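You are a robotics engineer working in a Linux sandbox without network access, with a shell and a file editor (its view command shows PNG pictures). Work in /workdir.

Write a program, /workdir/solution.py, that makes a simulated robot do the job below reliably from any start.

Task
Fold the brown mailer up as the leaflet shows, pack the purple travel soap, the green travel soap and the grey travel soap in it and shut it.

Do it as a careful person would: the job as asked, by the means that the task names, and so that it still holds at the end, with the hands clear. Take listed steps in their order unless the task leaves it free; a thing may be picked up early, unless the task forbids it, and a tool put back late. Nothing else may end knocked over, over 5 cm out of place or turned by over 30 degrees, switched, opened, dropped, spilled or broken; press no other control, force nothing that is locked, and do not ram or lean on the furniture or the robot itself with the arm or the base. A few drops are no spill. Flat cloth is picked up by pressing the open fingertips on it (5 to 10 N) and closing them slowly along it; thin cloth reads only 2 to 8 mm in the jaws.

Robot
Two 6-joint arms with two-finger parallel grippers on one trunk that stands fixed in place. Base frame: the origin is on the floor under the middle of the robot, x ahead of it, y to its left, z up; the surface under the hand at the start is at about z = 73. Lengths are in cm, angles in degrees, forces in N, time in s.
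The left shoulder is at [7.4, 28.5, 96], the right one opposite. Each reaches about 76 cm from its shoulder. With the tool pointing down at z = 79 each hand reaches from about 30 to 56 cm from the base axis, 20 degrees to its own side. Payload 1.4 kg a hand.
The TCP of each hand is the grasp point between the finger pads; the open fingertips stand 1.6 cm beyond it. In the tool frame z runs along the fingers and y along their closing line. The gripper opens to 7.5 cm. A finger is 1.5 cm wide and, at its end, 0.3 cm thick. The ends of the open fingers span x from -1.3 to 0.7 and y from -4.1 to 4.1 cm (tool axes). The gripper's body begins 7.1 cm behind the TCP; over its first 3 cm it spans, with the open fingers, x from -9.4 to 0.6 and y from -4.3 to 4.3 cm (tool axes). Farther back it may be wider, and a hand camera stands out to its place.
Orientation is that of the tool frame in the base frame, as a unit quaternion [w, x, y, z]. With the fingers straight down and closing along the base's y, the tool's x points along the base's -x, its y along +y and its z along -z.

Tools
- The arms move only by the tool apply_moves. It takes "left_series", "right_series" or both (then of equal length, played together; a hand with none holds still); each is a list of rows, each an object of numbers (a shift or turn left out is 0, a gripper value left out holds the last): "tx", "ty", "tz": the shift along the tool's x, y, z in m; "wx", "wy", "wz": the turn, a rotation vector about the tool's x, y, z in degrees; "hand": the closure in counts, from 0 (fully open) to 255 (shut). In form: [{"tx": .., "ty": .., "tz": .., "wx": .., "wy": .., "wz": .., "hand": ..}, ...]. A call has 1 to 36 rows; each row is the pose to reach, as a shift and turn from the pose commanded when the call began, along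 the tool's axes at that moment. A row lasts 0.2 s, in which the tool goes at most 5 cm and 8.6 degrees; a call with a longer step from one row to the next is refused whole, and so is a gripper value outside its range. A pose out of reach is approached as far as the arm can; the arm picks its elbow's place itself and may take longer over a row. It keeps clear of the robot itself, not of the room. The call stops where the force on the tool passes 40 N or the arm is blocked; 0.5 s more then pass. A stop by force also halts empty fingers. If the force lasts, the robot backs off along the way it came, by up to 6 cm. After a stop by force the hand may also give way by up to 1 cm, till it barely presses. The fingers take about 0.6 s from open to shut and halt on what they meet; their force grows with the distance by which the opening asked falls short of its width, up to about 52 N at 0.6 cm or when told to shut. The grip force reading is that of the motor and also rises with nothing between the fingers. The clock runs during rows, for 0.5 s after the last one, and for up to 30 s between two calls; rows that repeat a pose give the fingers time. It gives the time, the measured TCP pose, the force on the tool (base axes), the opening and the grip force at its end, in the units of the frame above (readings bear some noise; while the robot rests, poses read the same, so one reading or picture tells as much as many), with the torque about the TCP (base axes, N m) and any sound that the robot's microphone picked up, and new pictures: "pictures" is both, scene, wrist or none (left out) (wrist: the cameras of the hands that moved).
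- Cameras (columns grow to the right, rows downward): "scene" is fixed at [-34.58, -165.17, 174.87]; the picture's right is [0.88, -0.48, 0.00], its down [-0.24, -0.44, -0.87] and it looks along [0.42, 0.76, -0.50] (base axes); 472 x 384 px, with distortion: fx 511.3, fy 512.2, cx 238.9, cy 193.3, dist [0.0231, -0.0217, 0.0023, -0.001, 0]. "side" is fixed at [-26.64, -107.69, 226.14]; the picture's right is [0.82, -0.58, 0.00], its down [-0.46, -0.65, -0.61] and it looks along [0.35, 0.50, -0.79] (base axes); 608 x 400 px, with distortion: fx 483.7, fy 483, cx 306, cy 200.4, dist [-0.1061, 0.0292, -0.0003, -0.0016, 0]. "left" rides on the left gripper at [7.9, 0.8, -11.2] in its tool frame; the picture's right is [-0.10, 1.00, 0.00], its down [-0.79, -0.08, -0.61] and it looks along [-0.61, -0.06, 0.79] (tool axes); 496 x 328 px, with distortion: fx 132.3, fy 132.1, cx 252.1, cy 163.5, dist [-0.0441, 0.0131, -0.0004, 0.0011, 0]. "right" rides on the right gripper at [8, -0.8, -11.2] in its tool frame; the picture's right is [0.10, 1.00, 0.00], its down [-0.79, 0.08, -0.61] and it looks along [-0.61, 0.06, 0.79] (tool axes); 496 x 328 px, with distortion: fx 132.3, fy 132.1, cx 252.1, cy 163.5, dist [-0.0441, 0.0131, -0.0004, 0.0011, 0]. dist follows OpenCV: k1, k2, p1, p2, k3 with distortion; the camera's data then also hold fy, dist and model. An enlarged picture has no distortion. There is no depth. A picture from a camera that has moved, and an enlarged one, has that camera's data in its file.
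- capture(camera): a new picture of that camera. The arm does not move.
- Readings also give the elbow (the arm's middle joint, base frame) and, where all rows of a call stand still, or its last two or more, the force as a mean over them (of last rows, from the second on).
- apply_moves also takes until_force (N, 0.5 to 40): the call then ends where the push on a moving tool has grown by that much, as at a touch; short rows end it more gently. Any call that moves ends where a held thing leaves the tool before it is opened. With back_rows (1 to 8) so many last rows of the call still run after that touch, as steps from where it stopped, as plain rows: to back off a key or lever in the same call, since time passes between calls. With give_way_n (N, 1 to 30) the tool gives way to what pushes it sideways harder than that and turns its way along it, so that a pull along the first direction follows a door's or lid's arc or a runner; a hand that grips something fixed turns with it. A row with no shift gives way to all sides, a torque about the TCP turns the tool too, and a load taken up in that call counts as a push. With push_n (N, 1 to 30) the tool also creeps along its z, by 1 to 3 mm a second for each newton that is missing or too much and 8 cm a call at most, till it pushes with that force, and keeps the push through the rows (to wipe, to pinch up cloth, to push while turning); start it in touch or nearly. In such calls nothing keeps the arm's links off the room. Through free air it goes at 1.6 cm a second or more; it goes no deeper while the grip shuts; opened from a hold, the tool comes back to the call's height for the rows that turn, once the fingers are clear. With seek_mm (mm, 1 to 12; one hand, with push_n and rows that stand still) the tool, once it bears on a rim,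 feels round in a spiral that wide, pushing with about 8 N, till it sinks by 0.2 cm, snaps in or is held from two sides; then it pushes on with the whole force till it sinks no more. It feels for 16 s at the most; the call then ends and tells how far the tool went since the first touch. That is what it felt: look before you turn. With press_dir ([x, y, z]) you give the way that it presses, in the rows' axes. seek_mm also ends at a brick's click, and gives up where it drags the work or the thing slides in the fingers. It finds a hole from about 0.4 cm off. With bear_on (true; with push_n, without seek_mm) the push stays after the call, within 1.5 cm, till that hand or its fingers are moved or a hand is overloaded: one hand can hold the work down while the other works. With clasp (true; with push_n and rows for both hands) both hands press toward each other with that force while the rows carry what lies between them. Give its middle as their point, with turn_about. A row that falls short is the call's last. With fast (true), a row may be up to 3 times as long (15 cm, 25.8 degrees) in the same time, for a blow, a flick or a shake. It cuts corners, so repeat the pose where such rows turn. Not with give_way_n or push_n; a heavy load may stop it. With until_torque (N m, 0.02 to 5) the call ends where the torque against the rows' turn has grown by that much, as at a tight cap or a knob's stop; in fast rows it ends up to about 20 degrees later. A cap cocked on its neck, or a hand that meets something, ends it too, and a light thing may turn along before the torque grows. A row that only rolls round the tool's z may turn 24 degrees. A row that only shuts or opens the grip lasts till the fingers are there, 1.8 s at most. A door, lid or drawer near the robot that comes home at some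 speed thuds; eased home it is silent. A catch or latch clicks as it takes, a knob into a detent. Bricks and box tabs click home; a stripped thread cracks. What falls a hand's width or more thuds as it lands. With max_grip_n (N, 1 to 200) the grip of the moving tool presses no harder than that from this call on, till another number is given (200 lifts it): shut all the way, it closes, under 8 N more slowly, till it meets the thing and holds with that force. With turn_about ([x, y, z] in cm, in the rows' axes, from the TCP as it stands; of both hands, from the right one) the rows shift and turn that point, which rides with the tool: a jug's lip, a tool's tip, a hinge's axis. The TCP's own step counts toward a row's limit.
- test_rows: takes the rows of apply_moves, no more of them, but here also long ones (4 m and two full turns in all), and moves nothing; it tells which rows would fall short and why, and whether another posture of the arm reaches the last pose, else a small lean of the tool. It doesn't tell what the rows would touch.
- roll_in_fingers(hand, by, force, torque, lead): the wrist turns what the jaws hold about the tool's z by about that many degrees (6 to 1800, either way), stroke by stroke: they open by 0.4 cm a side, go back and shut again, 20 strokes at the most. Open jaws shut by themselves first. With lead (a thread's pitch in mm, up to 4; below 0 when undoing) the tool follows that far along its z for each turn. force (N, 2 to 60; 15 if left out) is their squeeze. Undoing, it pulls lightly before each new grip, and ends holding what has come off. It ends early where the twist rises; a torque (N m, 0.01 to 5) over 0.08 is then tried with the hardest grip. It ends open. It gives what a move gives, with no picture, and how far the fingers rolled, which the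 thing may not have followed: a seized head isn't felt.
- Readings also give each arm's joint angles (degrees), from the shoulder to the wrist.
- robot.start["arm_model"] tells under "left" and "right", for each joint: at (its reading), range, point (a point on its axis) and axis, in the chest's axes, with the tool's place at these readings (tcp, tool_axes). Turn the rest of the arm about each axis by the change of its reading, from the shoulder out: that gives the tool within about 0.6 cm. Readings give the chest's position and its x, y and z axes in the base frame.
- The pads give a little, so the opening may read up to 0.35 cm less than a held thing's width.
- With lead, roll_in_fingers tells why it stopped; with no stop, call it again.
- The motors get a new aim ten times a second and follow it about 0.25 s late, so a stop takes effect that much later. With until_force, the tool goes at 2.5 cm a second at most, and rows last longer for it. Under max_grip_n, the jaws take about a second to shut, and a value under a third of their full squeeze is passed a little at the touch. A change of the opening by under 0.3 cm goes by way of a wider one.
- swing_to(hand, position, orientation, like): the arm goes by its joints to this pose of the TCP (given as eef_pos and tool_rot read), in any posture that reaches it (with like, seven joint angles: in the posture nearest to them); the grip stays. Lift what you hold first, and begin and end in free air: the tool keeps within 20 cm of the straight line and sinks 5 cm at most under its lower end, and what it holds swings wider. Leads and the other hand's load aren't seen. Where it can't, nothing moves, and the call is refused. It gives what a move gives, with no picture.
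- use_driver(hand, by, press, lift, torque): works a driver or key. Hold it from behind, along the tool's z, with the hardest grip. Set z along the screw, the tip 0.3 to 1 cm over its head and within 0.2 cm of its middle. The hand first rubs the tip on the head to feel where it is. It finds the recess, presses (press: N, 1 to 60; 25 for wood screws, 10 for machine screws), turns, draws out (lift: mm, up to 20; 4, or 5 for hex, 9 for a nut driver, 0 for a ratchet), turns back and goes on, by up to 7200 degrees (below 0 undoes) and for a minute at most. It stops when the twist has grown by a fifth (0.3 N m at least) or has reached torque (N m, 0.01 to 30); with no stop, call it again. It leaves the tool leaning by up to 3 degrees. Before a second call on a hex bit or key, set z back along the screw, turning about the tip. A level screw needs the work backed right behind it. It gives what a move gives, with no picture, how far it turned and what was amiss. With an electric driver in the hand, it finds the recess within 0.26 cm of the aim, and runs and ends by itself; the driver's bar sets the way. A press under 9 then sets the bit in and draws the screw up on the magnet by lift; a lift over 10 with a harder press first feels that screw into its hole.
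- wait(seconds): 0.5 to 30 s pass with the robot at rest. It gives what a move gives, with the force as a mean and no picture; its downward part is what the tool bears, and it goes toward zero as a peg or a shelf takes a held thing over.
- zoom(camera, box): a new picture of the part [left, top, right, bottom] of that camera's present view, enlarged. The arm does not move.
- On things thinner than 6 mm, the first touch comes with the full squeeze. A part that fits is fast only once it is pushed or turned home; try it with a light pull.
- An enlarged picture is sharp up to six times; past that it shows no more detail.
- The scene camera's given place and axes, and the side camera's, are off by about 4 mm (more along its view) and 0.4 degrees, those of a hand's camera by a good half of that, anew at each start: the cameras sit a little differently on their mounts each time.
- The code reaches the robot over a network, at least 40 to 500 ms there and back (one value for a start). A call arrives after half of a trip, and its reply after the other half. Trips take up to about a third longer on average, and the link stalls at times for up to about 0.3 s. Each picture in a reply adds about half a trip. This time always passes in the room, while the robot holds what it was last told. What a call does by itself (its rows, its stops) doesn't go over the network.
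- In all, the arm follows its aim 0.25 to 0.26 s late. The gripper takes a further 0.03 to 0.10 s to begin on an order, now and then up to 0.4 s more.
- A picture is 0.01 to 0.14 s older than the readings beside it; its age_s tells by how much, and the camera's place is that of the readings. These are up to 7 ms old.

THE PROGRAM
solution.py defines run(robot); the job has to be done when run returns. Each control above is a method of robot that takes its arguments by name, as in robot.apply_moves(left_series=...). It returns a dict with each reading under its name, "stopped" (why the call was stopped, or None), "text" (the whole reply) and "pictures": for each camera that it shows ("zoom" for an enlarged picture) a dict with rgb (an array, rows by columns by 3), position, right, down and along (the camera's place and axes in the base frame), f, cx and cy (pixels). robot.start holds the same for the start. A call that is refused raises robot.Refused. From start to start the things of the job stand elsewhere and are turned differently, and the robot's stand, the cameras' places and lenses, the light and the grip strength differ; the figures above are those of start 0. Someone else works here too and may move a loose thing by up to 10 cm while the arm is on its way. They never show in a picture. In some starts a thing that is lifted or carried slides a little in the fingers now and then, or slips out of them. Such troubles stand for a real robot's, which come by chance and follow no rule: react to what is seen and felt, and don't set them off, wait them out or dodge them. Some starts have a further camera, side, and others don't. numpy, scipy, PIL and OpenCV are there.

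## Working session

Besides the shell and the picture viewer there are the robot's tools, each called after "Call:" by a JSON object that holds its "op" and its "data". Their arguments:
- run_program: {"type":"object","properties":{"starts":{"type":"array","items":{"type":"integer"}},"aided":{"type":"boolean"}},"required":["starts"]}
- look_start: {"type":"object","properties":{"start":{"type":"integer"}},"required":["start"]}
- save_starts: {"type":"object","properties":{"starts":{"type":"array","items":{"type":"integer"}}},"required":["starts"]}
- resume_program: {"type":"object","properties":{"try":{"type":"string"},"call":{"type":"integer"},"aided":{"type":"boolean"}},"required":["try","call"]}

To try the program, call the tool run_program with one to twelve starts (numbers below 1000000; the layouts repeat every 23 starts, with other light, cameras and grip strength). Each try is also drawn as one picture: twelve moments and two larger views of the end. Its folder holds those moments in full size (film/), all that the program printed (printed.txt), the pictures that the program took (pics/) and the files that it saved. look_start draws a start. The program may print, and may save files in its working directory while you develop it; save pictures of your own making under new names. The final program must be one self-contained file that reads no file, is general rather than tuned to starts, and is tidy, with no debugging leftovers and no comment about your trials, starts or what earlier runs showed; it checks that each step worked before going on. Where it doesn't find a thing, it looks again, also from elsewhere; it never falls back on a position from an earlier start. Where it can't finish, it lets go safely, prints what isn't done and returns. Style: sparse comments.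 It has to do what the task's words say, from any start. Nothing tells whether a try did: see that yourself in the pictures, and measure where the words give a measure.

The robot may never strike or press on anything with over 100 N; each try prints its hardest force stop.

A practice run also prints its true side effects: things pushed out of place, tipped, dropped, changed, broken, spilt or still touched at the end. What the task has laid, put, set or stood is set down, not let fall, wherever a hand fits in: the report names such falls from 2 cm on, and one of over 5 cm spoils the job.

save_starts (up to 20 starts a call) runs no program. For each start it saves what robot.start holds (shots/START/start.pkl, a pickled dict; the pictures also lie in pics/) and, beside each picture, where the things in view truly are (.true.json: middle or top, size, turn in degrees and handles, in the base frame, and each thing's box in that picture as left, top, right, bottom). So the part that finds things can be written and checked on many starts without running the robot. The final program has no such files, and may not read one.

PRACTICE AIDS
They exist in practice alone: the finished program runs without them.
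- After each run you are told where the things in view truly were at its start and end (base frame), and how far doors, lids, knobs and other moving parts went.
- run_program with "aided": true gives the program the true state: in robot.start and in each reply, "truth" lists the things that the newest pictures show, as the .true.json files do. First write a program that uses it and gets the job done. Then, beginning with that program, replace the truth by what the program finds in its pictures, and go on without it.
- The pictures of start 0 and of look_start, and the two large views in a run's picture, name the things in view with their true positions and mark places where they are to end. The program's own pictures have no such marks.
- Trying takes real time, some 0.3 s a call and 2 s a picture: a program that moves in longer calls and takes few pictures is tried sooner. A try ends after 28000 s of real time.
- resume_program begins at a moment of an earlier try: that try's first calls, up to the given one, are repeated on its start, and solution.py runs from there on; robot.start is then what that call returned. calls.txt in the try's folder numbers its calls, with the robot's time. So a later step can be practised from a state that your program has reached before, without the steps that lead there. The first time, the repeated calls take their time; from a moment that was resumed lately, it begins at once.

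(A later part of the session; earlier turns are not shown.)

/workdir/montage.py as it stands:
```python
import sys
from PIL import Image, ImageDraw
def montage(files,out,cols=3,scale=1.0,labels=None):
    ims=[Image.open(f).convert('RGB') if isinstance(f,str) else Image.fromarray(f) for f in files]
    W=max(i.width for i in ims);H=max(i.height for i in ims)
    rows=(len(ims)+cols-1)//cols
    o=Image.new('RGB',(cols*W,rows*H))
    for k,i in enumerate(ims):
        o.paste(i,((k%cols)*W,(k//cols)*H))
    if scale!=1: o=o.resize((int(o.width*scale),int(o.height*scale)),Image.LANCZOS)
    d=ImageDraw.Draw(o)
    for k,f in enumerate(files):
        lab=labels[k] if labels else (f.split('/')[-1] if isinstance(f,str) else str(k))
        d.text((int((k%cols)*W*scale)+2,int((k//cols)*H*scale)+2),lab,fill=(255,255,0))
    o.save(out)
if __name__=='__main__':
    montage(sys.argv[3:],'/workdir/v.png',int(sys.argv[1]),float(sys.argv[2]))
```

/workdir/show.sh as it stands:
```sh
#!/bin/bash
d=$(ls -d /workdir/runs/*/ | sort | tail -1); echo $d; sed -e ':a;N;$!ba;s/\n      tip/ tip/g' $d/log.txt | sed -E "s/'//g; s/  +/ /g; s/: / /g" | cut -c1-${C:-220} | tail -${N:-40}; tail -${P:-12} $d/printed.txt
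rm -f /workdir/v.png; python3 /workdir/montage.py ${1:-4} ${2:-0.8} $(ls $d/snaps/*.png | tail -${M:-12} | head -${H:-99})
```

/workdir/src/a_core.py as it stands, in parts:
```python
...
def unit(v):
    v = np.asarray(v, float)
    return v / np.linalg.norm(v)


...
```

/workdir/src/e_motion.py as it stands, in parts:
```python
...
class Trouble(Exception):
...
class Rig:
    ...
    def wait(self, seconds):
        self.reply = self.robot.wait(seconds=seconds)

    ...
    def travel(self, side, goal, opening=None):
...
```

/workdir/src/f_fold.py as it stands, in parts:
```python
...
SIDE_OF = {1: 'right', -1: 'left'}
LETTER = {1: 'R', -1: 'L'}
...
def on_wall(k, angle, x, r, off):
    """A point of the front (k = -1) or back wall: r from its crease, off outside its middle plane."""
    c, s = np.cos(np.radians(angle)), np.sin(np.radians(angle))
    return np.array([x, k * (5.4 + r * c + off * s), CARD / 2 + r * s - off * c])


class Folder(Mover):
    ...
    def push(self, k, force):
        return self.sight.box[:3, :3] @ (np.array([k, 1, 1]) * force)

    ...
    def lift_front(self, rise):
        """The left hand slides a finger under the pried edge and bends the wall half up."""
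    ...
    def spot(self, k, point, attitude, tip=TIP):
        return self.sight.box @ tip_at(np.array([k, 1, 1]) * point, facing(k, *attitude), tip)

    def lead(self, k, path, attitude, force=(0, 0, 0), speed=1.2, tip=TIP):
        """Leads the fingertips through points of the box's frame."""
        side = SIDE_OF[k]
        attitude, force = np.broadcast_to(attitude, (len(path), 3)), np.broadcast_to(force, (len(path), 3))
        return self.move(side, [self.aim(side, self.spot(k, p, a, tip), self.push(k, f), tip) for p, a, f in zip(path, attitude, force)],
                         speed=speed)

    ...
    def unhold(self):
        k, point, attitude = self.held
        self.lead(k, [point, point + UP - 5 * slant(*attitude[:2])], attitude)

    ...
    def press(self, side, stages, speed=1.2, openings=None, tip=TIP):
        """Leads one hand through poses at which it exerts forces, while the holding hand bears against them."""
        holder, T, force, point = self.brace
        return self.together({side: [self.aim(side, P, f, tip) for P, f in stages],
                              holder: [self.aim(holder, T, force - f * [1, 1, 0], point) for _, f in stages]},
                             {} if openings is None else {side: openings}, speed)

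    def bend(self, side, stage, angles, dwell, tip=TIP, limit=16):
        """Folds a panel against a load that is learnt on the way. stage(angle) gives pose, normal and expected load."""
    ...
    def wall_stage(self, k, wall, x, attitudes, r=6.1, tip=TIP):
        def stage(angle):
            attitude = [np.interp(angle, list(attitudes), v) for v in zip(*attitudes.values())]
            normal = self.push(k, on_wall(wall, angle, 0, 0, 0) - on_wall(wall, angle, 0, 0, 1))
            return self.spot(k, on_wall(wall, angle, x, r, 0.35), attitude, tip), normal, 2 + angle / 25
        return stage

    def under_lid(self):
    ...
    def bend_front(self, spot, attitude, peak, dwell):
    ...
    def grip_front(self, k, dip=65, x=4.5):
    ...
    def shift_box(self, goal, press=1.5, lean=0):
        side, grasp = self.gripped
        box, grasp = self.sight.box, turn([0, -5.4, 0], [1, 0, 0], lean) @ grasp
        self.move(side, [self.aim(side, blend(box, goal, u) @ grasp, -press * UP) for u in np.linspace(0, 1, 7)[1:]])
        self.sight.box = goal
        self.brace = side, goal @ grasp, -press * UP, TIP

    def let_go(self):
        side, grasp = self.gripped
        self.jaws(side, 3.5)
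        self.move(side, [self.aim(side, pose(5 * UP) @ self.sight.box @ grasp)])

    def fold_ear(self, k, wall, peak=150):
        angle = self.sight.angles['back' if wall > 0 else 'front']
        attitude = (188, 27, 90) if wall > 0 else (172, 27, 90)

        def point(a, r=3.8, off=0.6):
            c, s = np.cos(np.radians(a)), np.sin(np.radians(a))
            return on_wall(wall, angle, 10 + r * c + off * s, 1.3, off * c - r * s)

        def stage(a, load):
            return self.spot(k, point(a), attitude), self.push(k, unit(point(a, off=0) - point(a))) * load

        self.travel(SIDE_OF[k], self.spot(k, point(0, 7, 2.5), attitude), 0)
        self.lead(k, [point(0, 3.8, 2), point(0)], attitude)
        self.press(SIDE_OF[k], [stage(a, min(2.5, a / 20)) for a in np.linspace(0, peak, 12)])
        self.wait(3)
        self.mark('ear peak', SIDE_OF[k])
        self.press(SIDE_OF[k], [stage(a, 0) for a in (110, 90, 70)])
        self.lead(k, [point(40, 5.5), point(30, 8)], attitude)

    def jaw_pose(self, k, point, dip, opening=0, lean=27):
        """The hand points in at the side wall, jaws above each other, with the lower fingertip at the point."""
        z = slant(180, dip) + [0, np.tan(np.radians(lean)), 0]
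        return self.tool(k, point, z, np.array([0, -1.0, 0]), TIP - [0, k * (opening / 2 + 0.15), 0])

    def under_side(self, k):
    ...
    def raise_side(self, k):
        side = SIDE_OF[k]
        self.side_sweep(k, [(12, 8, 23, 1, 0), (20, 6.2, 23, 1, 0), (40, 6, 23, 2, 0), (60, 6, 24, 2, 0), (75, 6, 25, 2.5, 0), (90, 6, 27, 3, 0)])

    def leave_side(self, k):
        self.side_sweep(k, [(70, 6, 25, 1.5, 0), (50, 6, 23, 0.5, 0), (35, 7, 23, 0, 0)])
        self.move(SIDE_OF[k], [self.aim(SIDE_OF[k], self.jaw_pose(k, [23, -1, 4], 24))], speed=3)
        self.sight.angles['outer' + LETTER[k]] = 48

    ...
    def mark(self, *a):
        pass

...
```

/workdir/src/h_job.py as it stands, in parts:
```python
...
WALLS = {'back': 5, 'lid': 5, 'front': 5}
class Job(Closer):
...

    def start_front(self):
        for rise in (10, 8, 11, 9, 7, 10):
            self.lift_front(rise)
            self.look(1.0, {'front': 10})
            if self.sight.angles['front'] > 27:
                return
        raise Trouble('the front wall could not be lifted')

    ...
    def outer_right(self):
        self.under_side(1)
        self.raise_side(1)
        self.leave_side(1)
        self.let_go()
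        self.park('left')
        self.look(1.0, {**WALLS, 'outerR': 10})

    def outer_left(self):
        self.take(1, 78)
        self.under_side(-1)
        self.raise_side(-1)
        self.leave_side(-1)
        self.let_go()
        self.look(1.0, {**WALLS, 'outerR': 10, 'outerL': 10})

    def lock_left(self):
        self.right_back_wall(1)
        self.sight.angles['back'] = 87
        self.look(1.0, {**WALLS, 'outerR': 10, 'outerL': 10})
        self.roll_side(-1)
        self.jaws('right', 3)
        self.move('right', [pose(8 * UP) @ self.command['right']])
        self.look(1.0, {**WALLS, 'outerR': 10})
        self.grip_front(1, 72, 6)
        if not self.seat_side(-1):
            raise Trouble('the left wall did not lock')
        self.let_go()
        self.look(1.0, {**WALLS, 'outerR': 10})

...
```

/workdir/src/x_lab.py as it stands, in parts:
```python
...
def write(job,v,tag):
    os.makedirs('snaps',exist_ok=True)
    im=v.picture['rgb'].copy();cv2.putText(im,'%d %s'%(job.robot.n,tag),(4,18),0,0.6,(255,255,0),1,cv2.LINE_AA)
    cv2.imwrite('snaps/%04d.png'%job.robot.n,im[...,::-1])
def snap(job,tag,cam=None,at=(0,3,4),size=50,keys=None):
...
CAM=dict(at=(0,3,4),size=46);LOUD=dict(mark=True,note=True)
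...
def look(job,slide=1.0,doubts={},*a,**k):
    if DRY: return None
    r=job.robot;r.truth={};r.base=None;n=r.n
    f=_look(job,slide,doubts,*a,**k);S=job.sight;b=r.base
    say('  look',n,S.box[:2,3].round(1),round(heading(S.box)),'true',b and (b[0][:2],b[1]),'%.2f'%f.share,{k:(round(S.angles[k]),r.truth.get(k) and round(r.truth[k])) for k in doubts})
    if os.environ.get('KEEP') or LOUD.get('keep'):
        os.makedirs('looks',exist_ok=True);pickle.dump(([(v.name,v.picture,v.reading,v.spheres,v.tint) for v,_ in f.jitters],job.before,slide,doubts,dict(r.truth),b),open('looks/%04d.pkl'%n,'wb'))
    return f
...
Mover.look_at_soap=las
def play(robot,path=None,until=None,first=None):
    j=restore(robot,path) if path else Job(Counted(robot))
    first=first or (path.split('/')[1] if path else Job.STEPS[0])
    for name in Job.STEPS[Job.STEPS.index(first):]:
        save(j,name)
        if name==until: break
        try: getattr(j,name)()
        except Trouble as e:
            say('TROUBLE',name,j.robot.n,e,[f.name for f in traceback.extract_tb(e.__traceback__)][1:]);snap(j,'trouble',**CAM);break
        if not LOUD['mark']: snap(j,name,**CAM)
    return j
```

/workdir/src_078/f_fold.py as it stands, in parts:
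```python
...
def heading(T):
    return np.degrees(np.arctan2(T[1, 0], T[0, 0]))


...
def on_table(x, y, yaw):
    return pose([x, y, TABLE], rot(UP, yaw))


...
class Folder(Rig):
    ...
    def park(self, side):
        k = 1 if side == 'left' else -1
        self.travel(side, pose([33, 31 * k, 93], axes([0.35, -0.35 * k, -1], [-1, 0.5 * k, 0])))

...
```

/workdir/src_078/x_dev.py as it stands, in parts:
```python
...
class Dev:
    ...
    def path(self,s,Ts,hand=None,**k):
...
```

View /workdir/v.png

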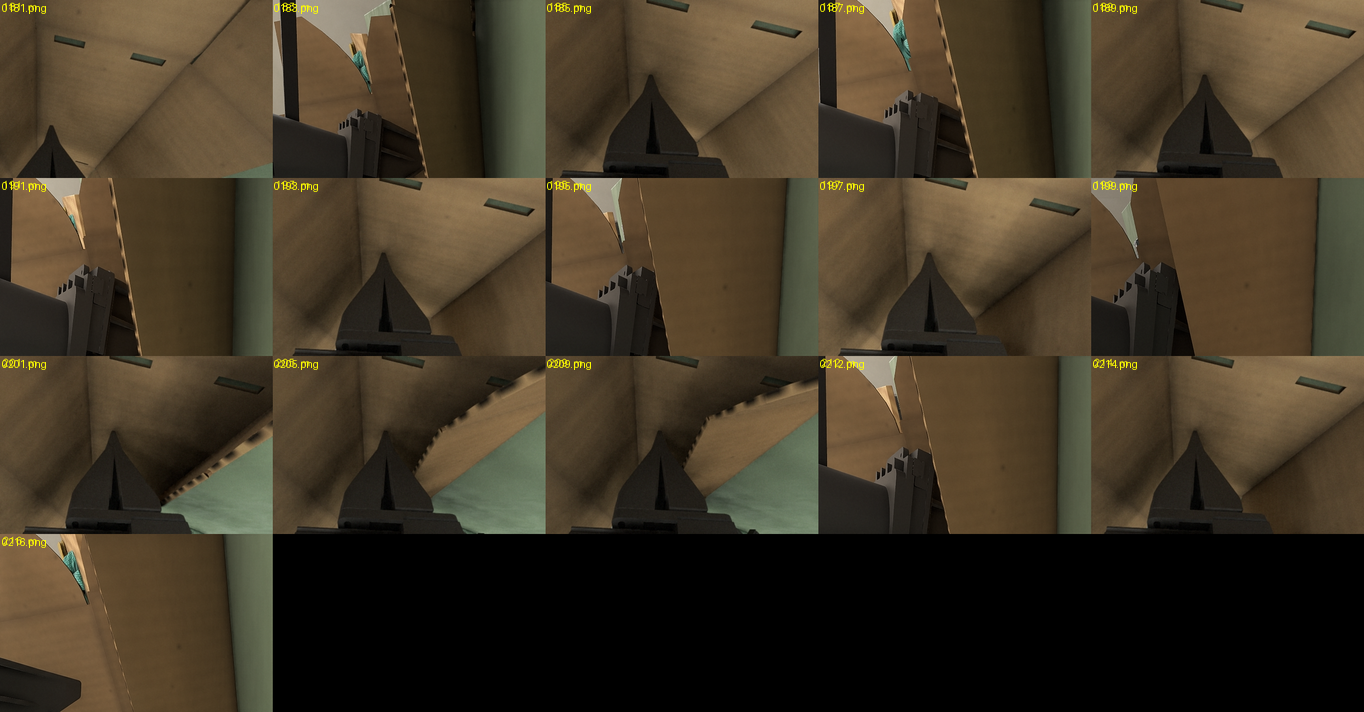

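```bash
cd /workdir; python3 - <<'E'
s=open('src/f_fold.py').read()
a=s.index("    def fold_ear(self");b=s.index("    def jaw_pose(self")
s=s[:a]+'''    def fold_ear(self, k, wall, peak=150):
        name = ('ear_b' if wall > 0 else 'ear_f') + LETTER[k]
        angle, start = self.sight.angles['back' if wall > 0 else 'front'], min(self.sight.angles[name], 20)
        attitude = (180 + 8 * wall, 27, 90)

        def point(a, r=3.7, off=0.6):
            c, s = np.cos(np.radians(a)), np.sin(np.radians(a))
            return on_wall(wall, angle, 10 + r * c + off * s, 1.3, off * c - r * s)

        def stage(a, load):
            return self.spot(k, point(a), attitude), self.push(k, unit(point(a, off=0) - point(a))) * load

        self.travel(SIDE_OF[k], self.spot(k, point(start, 7, 3), attitude), 0)
        self.lead(k, [point(start, 3.7, 2.5), point(start)], attitude)
        self.mark('at ear', SIDE_OF[k])
        self.press(SIDE_OF[k], [stage(a, np.clip(a / 20, 0, 2.5)) for a in np.linspace(start, peak, 12)])
        self.wait(3)
        self.mark('ear peak', SIDE_OF[k])
        self.press(SIDE_OF[k], [stage(a, 0) for a in (110, 90, 70)])
        self.lead(k, [point(40, 5.5), point(30, 8)], attitude, speed=2)
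        self.sight.angles[name] = 78

'''+s[b:]
open('src/f_fold.py','w').write(s)
s=open('src/h_job.py').read()
a=s.index("    def start_front");b=s.index("    def lock_left")
s=s[:a]+'''    def insist(self, step, name, least, also=()):
        """Repeats a fold till the pictures show that it stands at that angle at least."""
        for attempt in range(4):
            if self.sight.angles[name] > least:
                return
            step(attempt)
            self.look(1.0, {**WALLS, **dict.fromkeys([name, *also], 10)})
        if self.sight.angles[name] <= least:
            raise Trouble('the fold "%s" could not be made' % name)

    def start_front(self):
        self.insist(lambda attempt: self.lift_front((10, 8, 11, 9)[attempt]), 'front', 25)

    def raise_back(self):
        self.under_lid()
        self.sight.angles['front'] -= 5
        azimuth = 75 - heading(self.sight.box)
        stage = self.wall_stage(1, 1, 1, {45: (azimuth, 17, 90), 95: (azimuth, 20, 90), 120: (azimuth, 35, 90), 148: (azimuth, 50, 90)})
        self.bend('right', stage, np.linspace(44, 148, 10), 12)
        self.unhold()
        self.lead(1, [[3, 18, 9]], (azimuth, 25, 90))
        self.sight.angles.update(back=79, lid=-12)
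        self.park('left')
        self.look(1.0, {**WALLS, 'back': 10})

    def raise_front(self):
        def finish(attempt):
            self.bend_front((2.5, 3.7), (150, 62, -32), 146 + 3 * attempt, 12)
            self.park('left')
        self.insist(lambda _: self.bend_front((2.5, 0), (180, 60, 0), 105, 1), 'front', 45)
        self.insist(finish, 'front', 79, ['ear_fL', 'ear_fR'])

    def take(self, k, dip=65, force=6):
        """Grips the front wall and brings the box in front of the robot."""
        self.grip_front(k, dip)
        self.shift_box(on_table(41, -k, -90), force)
        self.look(1.5, WALLS)

    def fold_ears(self, k):
        self.take(-k)
        for wall, name in ((-1, 'ear_f'), (1, 'ear_b')):
            self.insist(lambda attempt: self.fold_ear(k, wall), name + LETTER[k], 58)

    def ears_left(self):
        self.fold_ears(-1)
        self.let_go()
        self.park('right')
        self.look(1.0, WALLS)

    def ears_right(self):
        self.fold_ears(1)

    def fold_outer(self, k):
        def fold(attempt):
            self.under_side(k)
            self.raise_side(k)
            self.leave_side(k)
        self.insist(fold, 'outer' + LETTER[k], 25)
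        self.let_go()

    def outer_right(self):
        self.fold_outer(1)
        self.park('left')
        self.look(1.0, WALLS)

    def outer_left(self):
        self.take(1, 78)
        self.fold_outer(-1)
        self.look(1.0, {**WALLS, 'outerR': 5, 'outerL': 5})

'''+s[b:]
s=s.replace("'outerR': 10","'outerR': 5").replace("'outerL': 10","'outerL': 5")
open('src/h_job.py','w').write(s)
s=open('src/f_fold.py').read()
s=s.replace("self.sight.angles['outer' + LETTER[k]] = 48","self.sight.angles['outer' + LETTER[k]] = 38")
open('src/f_fold.py','w').write(s)
s=open('src/x_lab.py').read()
s=s.replace("{k:(round(S.angles[k]),r.truth.get(k) and round(r.truth[k])) for k in doubts})","' '.join('%s %d/%s'%(k,round(S.angles[k]),round(r.truth[k]) if k in r.truth else '?') for k in HINGES if doubts.get(k,0)>=10 or abs(S.angles[k]-r.truth.get(k,S.angles[k]))>5 or k in ('front','back')))")
s=s.replace("def play(robot,path=None,until=None,first=None):","def play(robot,path=None,until=None,first=None,loud=None):")
s=s.replace("        if name==until: break\n","        if name==until: break\n        if loud is not None: LOUD.update(mark=name in loud,note=name in loud)\n")
s=s.replace("        if not LOUD['mark']: snap(j,name,**CAM)","        if not LOUD['mark']: snap(j,name,keys=['-'],**CAM)")
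open('src/x_lab.py','w').write(s)
E
cat > solution.py <<'E'
import sys
sys.path.insert(0,'/workdir/src')
from x_lab import *
def run(robot):
    LOUD.update(keep=True)
    play(robot,'087_start9/raise_front',loud=['lock_left','lock_right'])
E
timeout 500 python3 dry2.py end 0 2>&1 | tail -20
```

```text
0 t 236 cpu 4 * slide_soap (purple, [27.0, 23.0], [29.0, 47.0]) ; * slide_soap (green, [53.0, 18.0], [56.0, 35.0]) ; * drag_blank ([37.0, 8.0], -168, np.float64(3.2)) ; TROUBLE ears_left 111 the left hand cannot reach its place [ears_left, fold_ears, insist, <lambda>, fold_ear, travel, route]
```

Call:
{"op": "resume_program", "data": {"try": "087_start9", "call": 161, "aided": true}}

```text
start 9: the program ran to its end; ended at 388 s after 64 calls; force stops 1, the hardest at 40 N; side effects: parcel front is still touched; picture: runs/089_start9/film.png
truly, at the start (base frame, cm): brown mailer middle [40.8, -7.6, 73.1], turned -79.0 degrees; travel soap middle [39.0, 35.2, 73.9], turned 40.0 degrees; brown mailer inside top [41.2, -7.5, 73.3], turned -79.0 degrees; travel soap middle [69.3, 23.9, 73.9], turned 89.0 degrees; travel soap middle [38.2, -40.2, 73.9], turned -176.0 degrees; brown mailer right front ear middle [34.5, -21.5, 73.1], turned to -0.0 degrees (shut 90.0, open 0.0); brown mailer front wall middle [32.0, -9.3, 73.1], turned to -0.0 degrees (shut 90.0, open 0.0); brown mailer right outer wall middle [43.6, -21.3, 73.1], turned to -0.0 degrees (shut 90.0, open 0.0); brown mailer right wall top middle [44.4, -25.2, 73.1], turned to 0.0 degrees (shut 90.0, open 0.0); brown mailer left inner wall middle [36.6, 13.9, 73.1], turned to 0.0 degrees (shut 90.0, open 0.0); brown mailer left wall top middle [37.3, 10.1, 73.1], turned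 to 0.0 degrees (shut 90.0, open 0.0); brown mailer left outer wall middle [38.1, 6.2, 73.1], turned to -0.0 degrees (shut 90.0, open 0.0); brown mailer left front ear middle [29.7, 2.9, 73.1], turned to -0.0 degrees (shut 90.0, open 0.0); brown mailer right inner wall middle [45.1, -29.1, 73.1], turned to 0.0 degrees (shut 90.0, open 0.0); brown mailer right back ear middle [52.0, -18.0, 73.1], turned to 0.0 degrees (shut 90.0, open 0.0); brown mailer back wall middle [49.7, -5.8, 73.1], turned to -0.0 degrees (shut 90.0, open 0.0)
truly, at the end (base frame, cm): brown mailer middle [40.3, -0.1, 73.2], turned -89.0 degrees; travel soap middle [39.7, 46.0, 73.9], turned 41.0 degrees; brown mailer inside top [40.7, -0.1, 73.3], turned -89.0 degrees; travel soap middle [65.1, 32.6, 73.9], turned 88.0 degrees; travel soap middle [38.6, -48.2, 73.9], turned -175.0 degrees; brown mailer left back ear middle [46.4, 12.4, 76.6], turned to -2.4 degrees (shut 90.0, open 0.0); brown mailer front wall middle [34.9, -0.2, 76.8], turned to 90.4 degrees (shut 90.0, open 0.0); brown mailer right front ear middle [34.6, -12.5, 76.7], turned to -10.1 degrees (shut 90.0, open 0.0); brown mailer left outer wall middle [40.1, 13.9, 73.2], turned to 0.0 degrees (shut 90.0, open 0.0); brown mailer left wall top middle [40.1, 17.9, 73.2], turned to 0.0 degrees (shut 90.0, open 0.0); brown mailer left inner wall middle [40.1, 21.8, 73.2], turned to -0.1 degrees (shut 90.0, open 0.0); brown mailer right outer wall middle [40.4, -14.1, 73.2], turned to 0.5 degrees (shut 90.0, open 0.0); brown mailer left lid wing middle [49.3, 11.9, 85.0], turned to 0.3 degrees (shut 90.0, open 0.0); brown mailer back wall middle [46.5, 0.0, 76.7], turned to 77.2 degrees (shut 90.0, open 0.0); brown mailer left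 front ear middle [37.2, 10.0, 76.6], turned to 87.3 degrees (shut 90.0, open 0.0); brown mailer right back ear middle [46.7, -12.4, 76.5], turned to -2.5 degrees (shut 90.0, open 0.0)
truly, parts that move: brown mailer right front ear turns from 90 (shut) to 0 (open) degrees: -0 at the start, -23 to 0.8 on the way, -10.1 at the end; brown mailer front wall turns from 90 (shut) to 0 (open) degrees: -0 at the start, -0 to 145 on the way, 90.4 at the end; brown mailer right outer wall turns from 90 (shut) to 0 (open) degrees: -0 at the start, -0 to 0.6 on the way, 0.5 at the end; brown mailer right wall top turns from 90 (shut) to 0 (open) degrees: 0 at the start, -0.1 to 0 on the way, -0.1 at the end; brown mailer left inner wall turns from 90 (shut) to 0 (open) degrees: 0 at the start, -0.1 to 0 on the way, -0.1 at the end; brown mailer left wall top turns from 90 (shut) to 0 (open) degrees: 0 at the start, 0 to 0 on the way, 0 at the end; brown mailer left outer wall turns from 90 (shut) to 0 (open) degrees: -0 at the start, -0 to -0 on the way, 0 at the end; brown mailer left front ear turns from 90 (shut) to 0 (open) degrees: -0 at the start, -23 to 152.9 on the way, 87.3 at the end
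```

```bash
cd /workdir; M=25 N=90 C=170 ./show.sh 5 0.6
```

```text
/workdir/runs/089_start9/
== next raise_front 161 t 275.6
 look 176 [43. 8.4] -163 true ([42.8, 8.3], -163.0) 0.73 front 59/57 back 80/80
 look 200 [43.2 8.3] -163 true ([42.9, 8.3], -163.0) 0.88 front 85/86 back 81/80 ear_fR -10/-10 ear_fL -4/?
# 204 raise_front ([42.9, 8.3], -163.0, 0) {}
== next ears_left 204 t 352.2
 look 210 [40.2 0.4] -90 true ([39.8, 0.5], -90.0) 0.87 front 91/91 back 79/79 ear_fL -4/-10
 look 219 [40.6 -0.1] -89 true ([40.3, -0.1], -89.0) 0.89 front 91/90 back 77/77 ear_fL 83/87
 ! 224 apply_moves stopped in row 5 (left hand) the force on the tool passed its limit at 40 N (the readings are from after the stop); the commanded pose is now the measu
TROUBLE ears_left 224 stopped in row 5 (left hand) the force on the tool passed its limit at 40 N (the readings are from after the stop); the commanded pose is now the me
# 225 trouble ([40.3, -0.1], -89.0, 0) {ear_bL -2, front 90, ear_fR -10, back 77, ear_fL 87, ear_bR -2}
```

View /workdir/v.png

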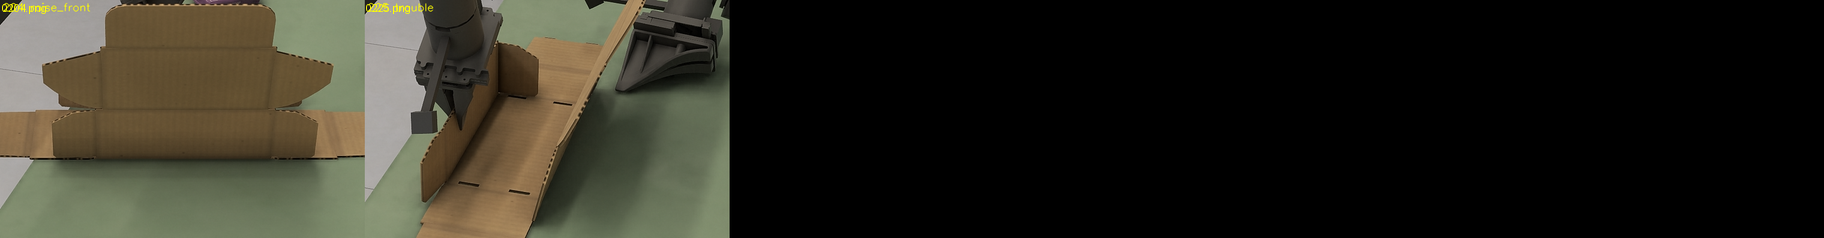

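```bash
cd /workdir; ls; wc -l src/*.py; cat solution.py; cat src/h_job.py
```

```text
006_start11.cal
006_start9.cal
b.txt
cal.py
cal2.py
cal3.py
data.py
design.py
dry.py
dry2.py
fitk.py
g1.py
g10.py
g2.py
g3.py
g4.py
g5.py
g6.py
g7.py
g8.py
g9.py
lay.py
logs.sh
montage.py
opt.py
pics
runs
shots
show.sh
solution.py
src
src_078
start0
t_cmd.py
t_ik.py
t_near.py
t_over.py
t_pry.py
t_scan.py
t_sight.py
tab.py
tab2.py
tools.py
v.png
v2.png
v3.png
  173 src/a_core.py
   75 src/b_model.py
   53 src/c_shape.py
   63 src/c_vis0.py
  310 src/d_sight.py
   68 src/d_table.py
  253 src/e_motion.py
  201 src/e_slide.py
  298 src/f_fold.py
  152 src/g_lid.py
  174 src/h_job.py
   49 src/x_dev.py
   89 src/x_lab.py
   38 src/x_pry.py
 1996 total
import sys
sys.path.insert(0,'/workdir/src')
from x_lab import *
def run(robot):
    LOUD.update(keep=True)
    play(robot,'087_start9/raise_front',loud=['lock_left','lock_right'])
from g_lid import *

WALLS = {'back': 5, 'lid': 5, 'front': 5}


class Job(Closer):
    """The steps of the leaflet, each with its check."""

    def put_aside(self, kind, keep_off):
        """One move of a soap toward a place off these outlines; without any, toward an easy grasp."""
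        side = self.soap_side(kind)
        for place, slides in self.soap_places(kind, keep_off):
            if slides:
                self.slide_soap(kind, place)
                return True
            if self.soap_grasp(side, self.soaps[kind]) is not None:
                break
        return False

    def clear_table(self, goal):
        lanes = [hull([[x, y] for x in (31, goal[0, 3] + 9) for y in (-40, 40)]), disc(goal[:3, 3], 27), disc(np.array([41, 0]), 28)]
        for _ in range(12):
            keep_off = self.sweep(goal) + lanes
            in_way = [kind for kind, soap in self.soaps.items()
                      if distance(keep_off, np.vstack([soap_outline(soap), soap[:2, 3]])).min() < 0.8]
            if not in_way:
                return
            if not any(self.put_aside(kind, keep_off) for kind in sorted(in_way, key=lambda k: -abs(self.soaps[k][1, 3]))):
                break
        raise Trouble('the soaps could not be put out of the way')

    def lay_out(self):
        goal = self.work_place()
        for _ in range(9):
            self.clear_table(goal)
            if max(np.divide(gap(self.sight.box, goal), [2, 5])) < 1 and self.flat_room(self.sight.box) > 1:
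                return
            self.drag_blank(self.next_stroke(self.sight.box, goal))
        raise Trouble('the blank could not be laid out')

    def insist(self, step, name, least, also=()):
        """Repeats a fold till the pictures show that it stands at that angle at least."""
        for attempt in range(4):
            if self.sight.angles[name] > least:
                return
            step(attempt)
            self.look(1.0, {**WALLS, **dict.fromkeys([name, *also], 10)})
        if self.sight.angles[name] <= least:
            raise Trouble('the fold "%s" could not be made' % name)

    def start_front(self):
        self.insist(lambda attempt: self.lift_front((10, 8, 11, 9)[attempt]), 'front', 25)

    def raise_back(self):
        self.under_lid()
        self.sight.angles['front'] -= 5
        azimuth = 75 - heading(self.sight.box)
        stage = self.wall_stage(1, 1, 1, {45: (azimuth, 17, 90), 95: (azimuth, 20, 90), 120: (azimuth, 35, 90), 148: (azimuth, 50, 90)})
        self.bend('right', stage, np.linspace(44, 148, 10), 12)
        self.unhold()
        self.lead(1, [[3, 18, 9]], (azimuth, 25, 90))
        self.sight.angles.update(back=79, lid=-12)
        self.park('left')
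        self.look(1.0, {**WALLS, 'back': 10})

    def raise_front(self):
        def finish(attempt):
            self.bend_front((2.5, 3.7), (150, 62, -32), 146 + 3 * attempt, 12)
            self.park('left')
        self.insist(lambda _: self.bend_front((2.5, 0), (180, 60, 0), 105, 1), 'front', 45)
        self.insist(finish, 'front', 79, ['ear_fL', 'ear_fR'])

    def take(self, k, dip=65, force=6):
        """Grips the front wall and brings the box in front of the robot."""
        self.grip_front(k, dip)
        self.shift_box(on_table(41, -k, -90), force)
        self.look(1.5, WALLS)

    def fold_ears(self, k):
        self.take(-k)
        for wall, name in ((-1, 'ear_f'), (1, 'ear_b')):
            self.insist(lambda attempt: self.fold_ear(k, wall), name + LETTER[k], 58)

    def ears_left(self):
        self.fold_ears(-1)
        self.let_go()
        self.park('right')
        self.look(1.0, WALLS)

    def ears_right(self):
        self.fold_ears(1)

    def fold_outer(self, k):
        def fold(attempt):
            self.under_side(k)
            self.raise_side(k)
            self.leave_side(k)
        self.insist(fold, 'outer' + LETTER[k], 25)
        self.let_go()

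    def outer_right(self):
        self.fold_outer(1)
        self.park('left')
        self.look(1.0, WALLS)

    def outer_left(self):
        self.take(1, 78)
        self.fold_outer(-1)
        self.look(1.0, {**WALLS, 'outerR': 5, 'outerL': 5})

    def lock_left(self):
        self.right_back_wall(1)
        self.sight.angles['back'] = 87
        self.look(1.0, {**WALLS, 'outerR': 5, 'outerL': 5})
        self.roll_side(-1)
        self.jaws('right', 3)
        self.move('right', [pose(8 * UP) @ self.command['right']])
        self.look(1.0, {**WALLS, 'outerR': 5})
        self.grip_front(1, 72, 6)
        if not self.seat_side(-1):
            raise Trouble('the left wall did not lock')
        self.let_go()
        self.look(1.0, {**WALLS, 'outerR': 5})

    def lock_right(self):
        self.roll_side(1)
        if not self.seat_side(1):
            raise Trouble('the right wall did not lock')
        self.sight.angles['front'] = 89
        for k in (1, -1):
            self.free_side(k)
        self.park('right')
        self.look(1.0, WALLS)

    def pack_soaps(self):
        level = 0
        for _ in range(14):
            if not self.soaps:
                self.park('left')
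                self.park('right')
                self.look(1.0, WALLS)
                return
            kind = min(self.soaps, key=lambda k: (self.soap_side(k), self.soaps[k][0, 3]))
            side = self.soap_side(kind)
            if abs(self.where(other(side))[1, 3]) < 25:
                self.park(other(side))
            if self.soap_grasp(side, self.soaps[kind]) is None:
                self.put_aside(kind, [])
            else:
                level += self.pack(kind, level)
        raise Trouble('the soaps could not be packed')

    def fold_wings(self):
        for k in (1, -1):
            self.take(-k, 65, 5)
            self.fold_wing(k)
            self.park(SIDE_OF[k])
            self.let_go()
            if k > 0:
                self.park('left')
            self.look(1.0, {**WALLS, 'wingR': 10, 'wingL': 10})

    def fold_tuck(self):
        self.crease_tuck(1)
        self.look(1.5, {**WALLS, 'tuck': 10})

    def shut(self):
        self.shut_lid(1)
        self.park('right')
        self.wait(3)
        self.look(1.5, {'lid': 10})

    STEPS = ['survey', 'lay_out', 'start_front', 'raise_back', 'raise_front', 'ears_left', 'ears_right', 'outer_right', 'outer_left',
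             'lock_left', 'lock_right', 'pack_soaps', 'fold_wings', 'fold_tuck', 'shut']
```

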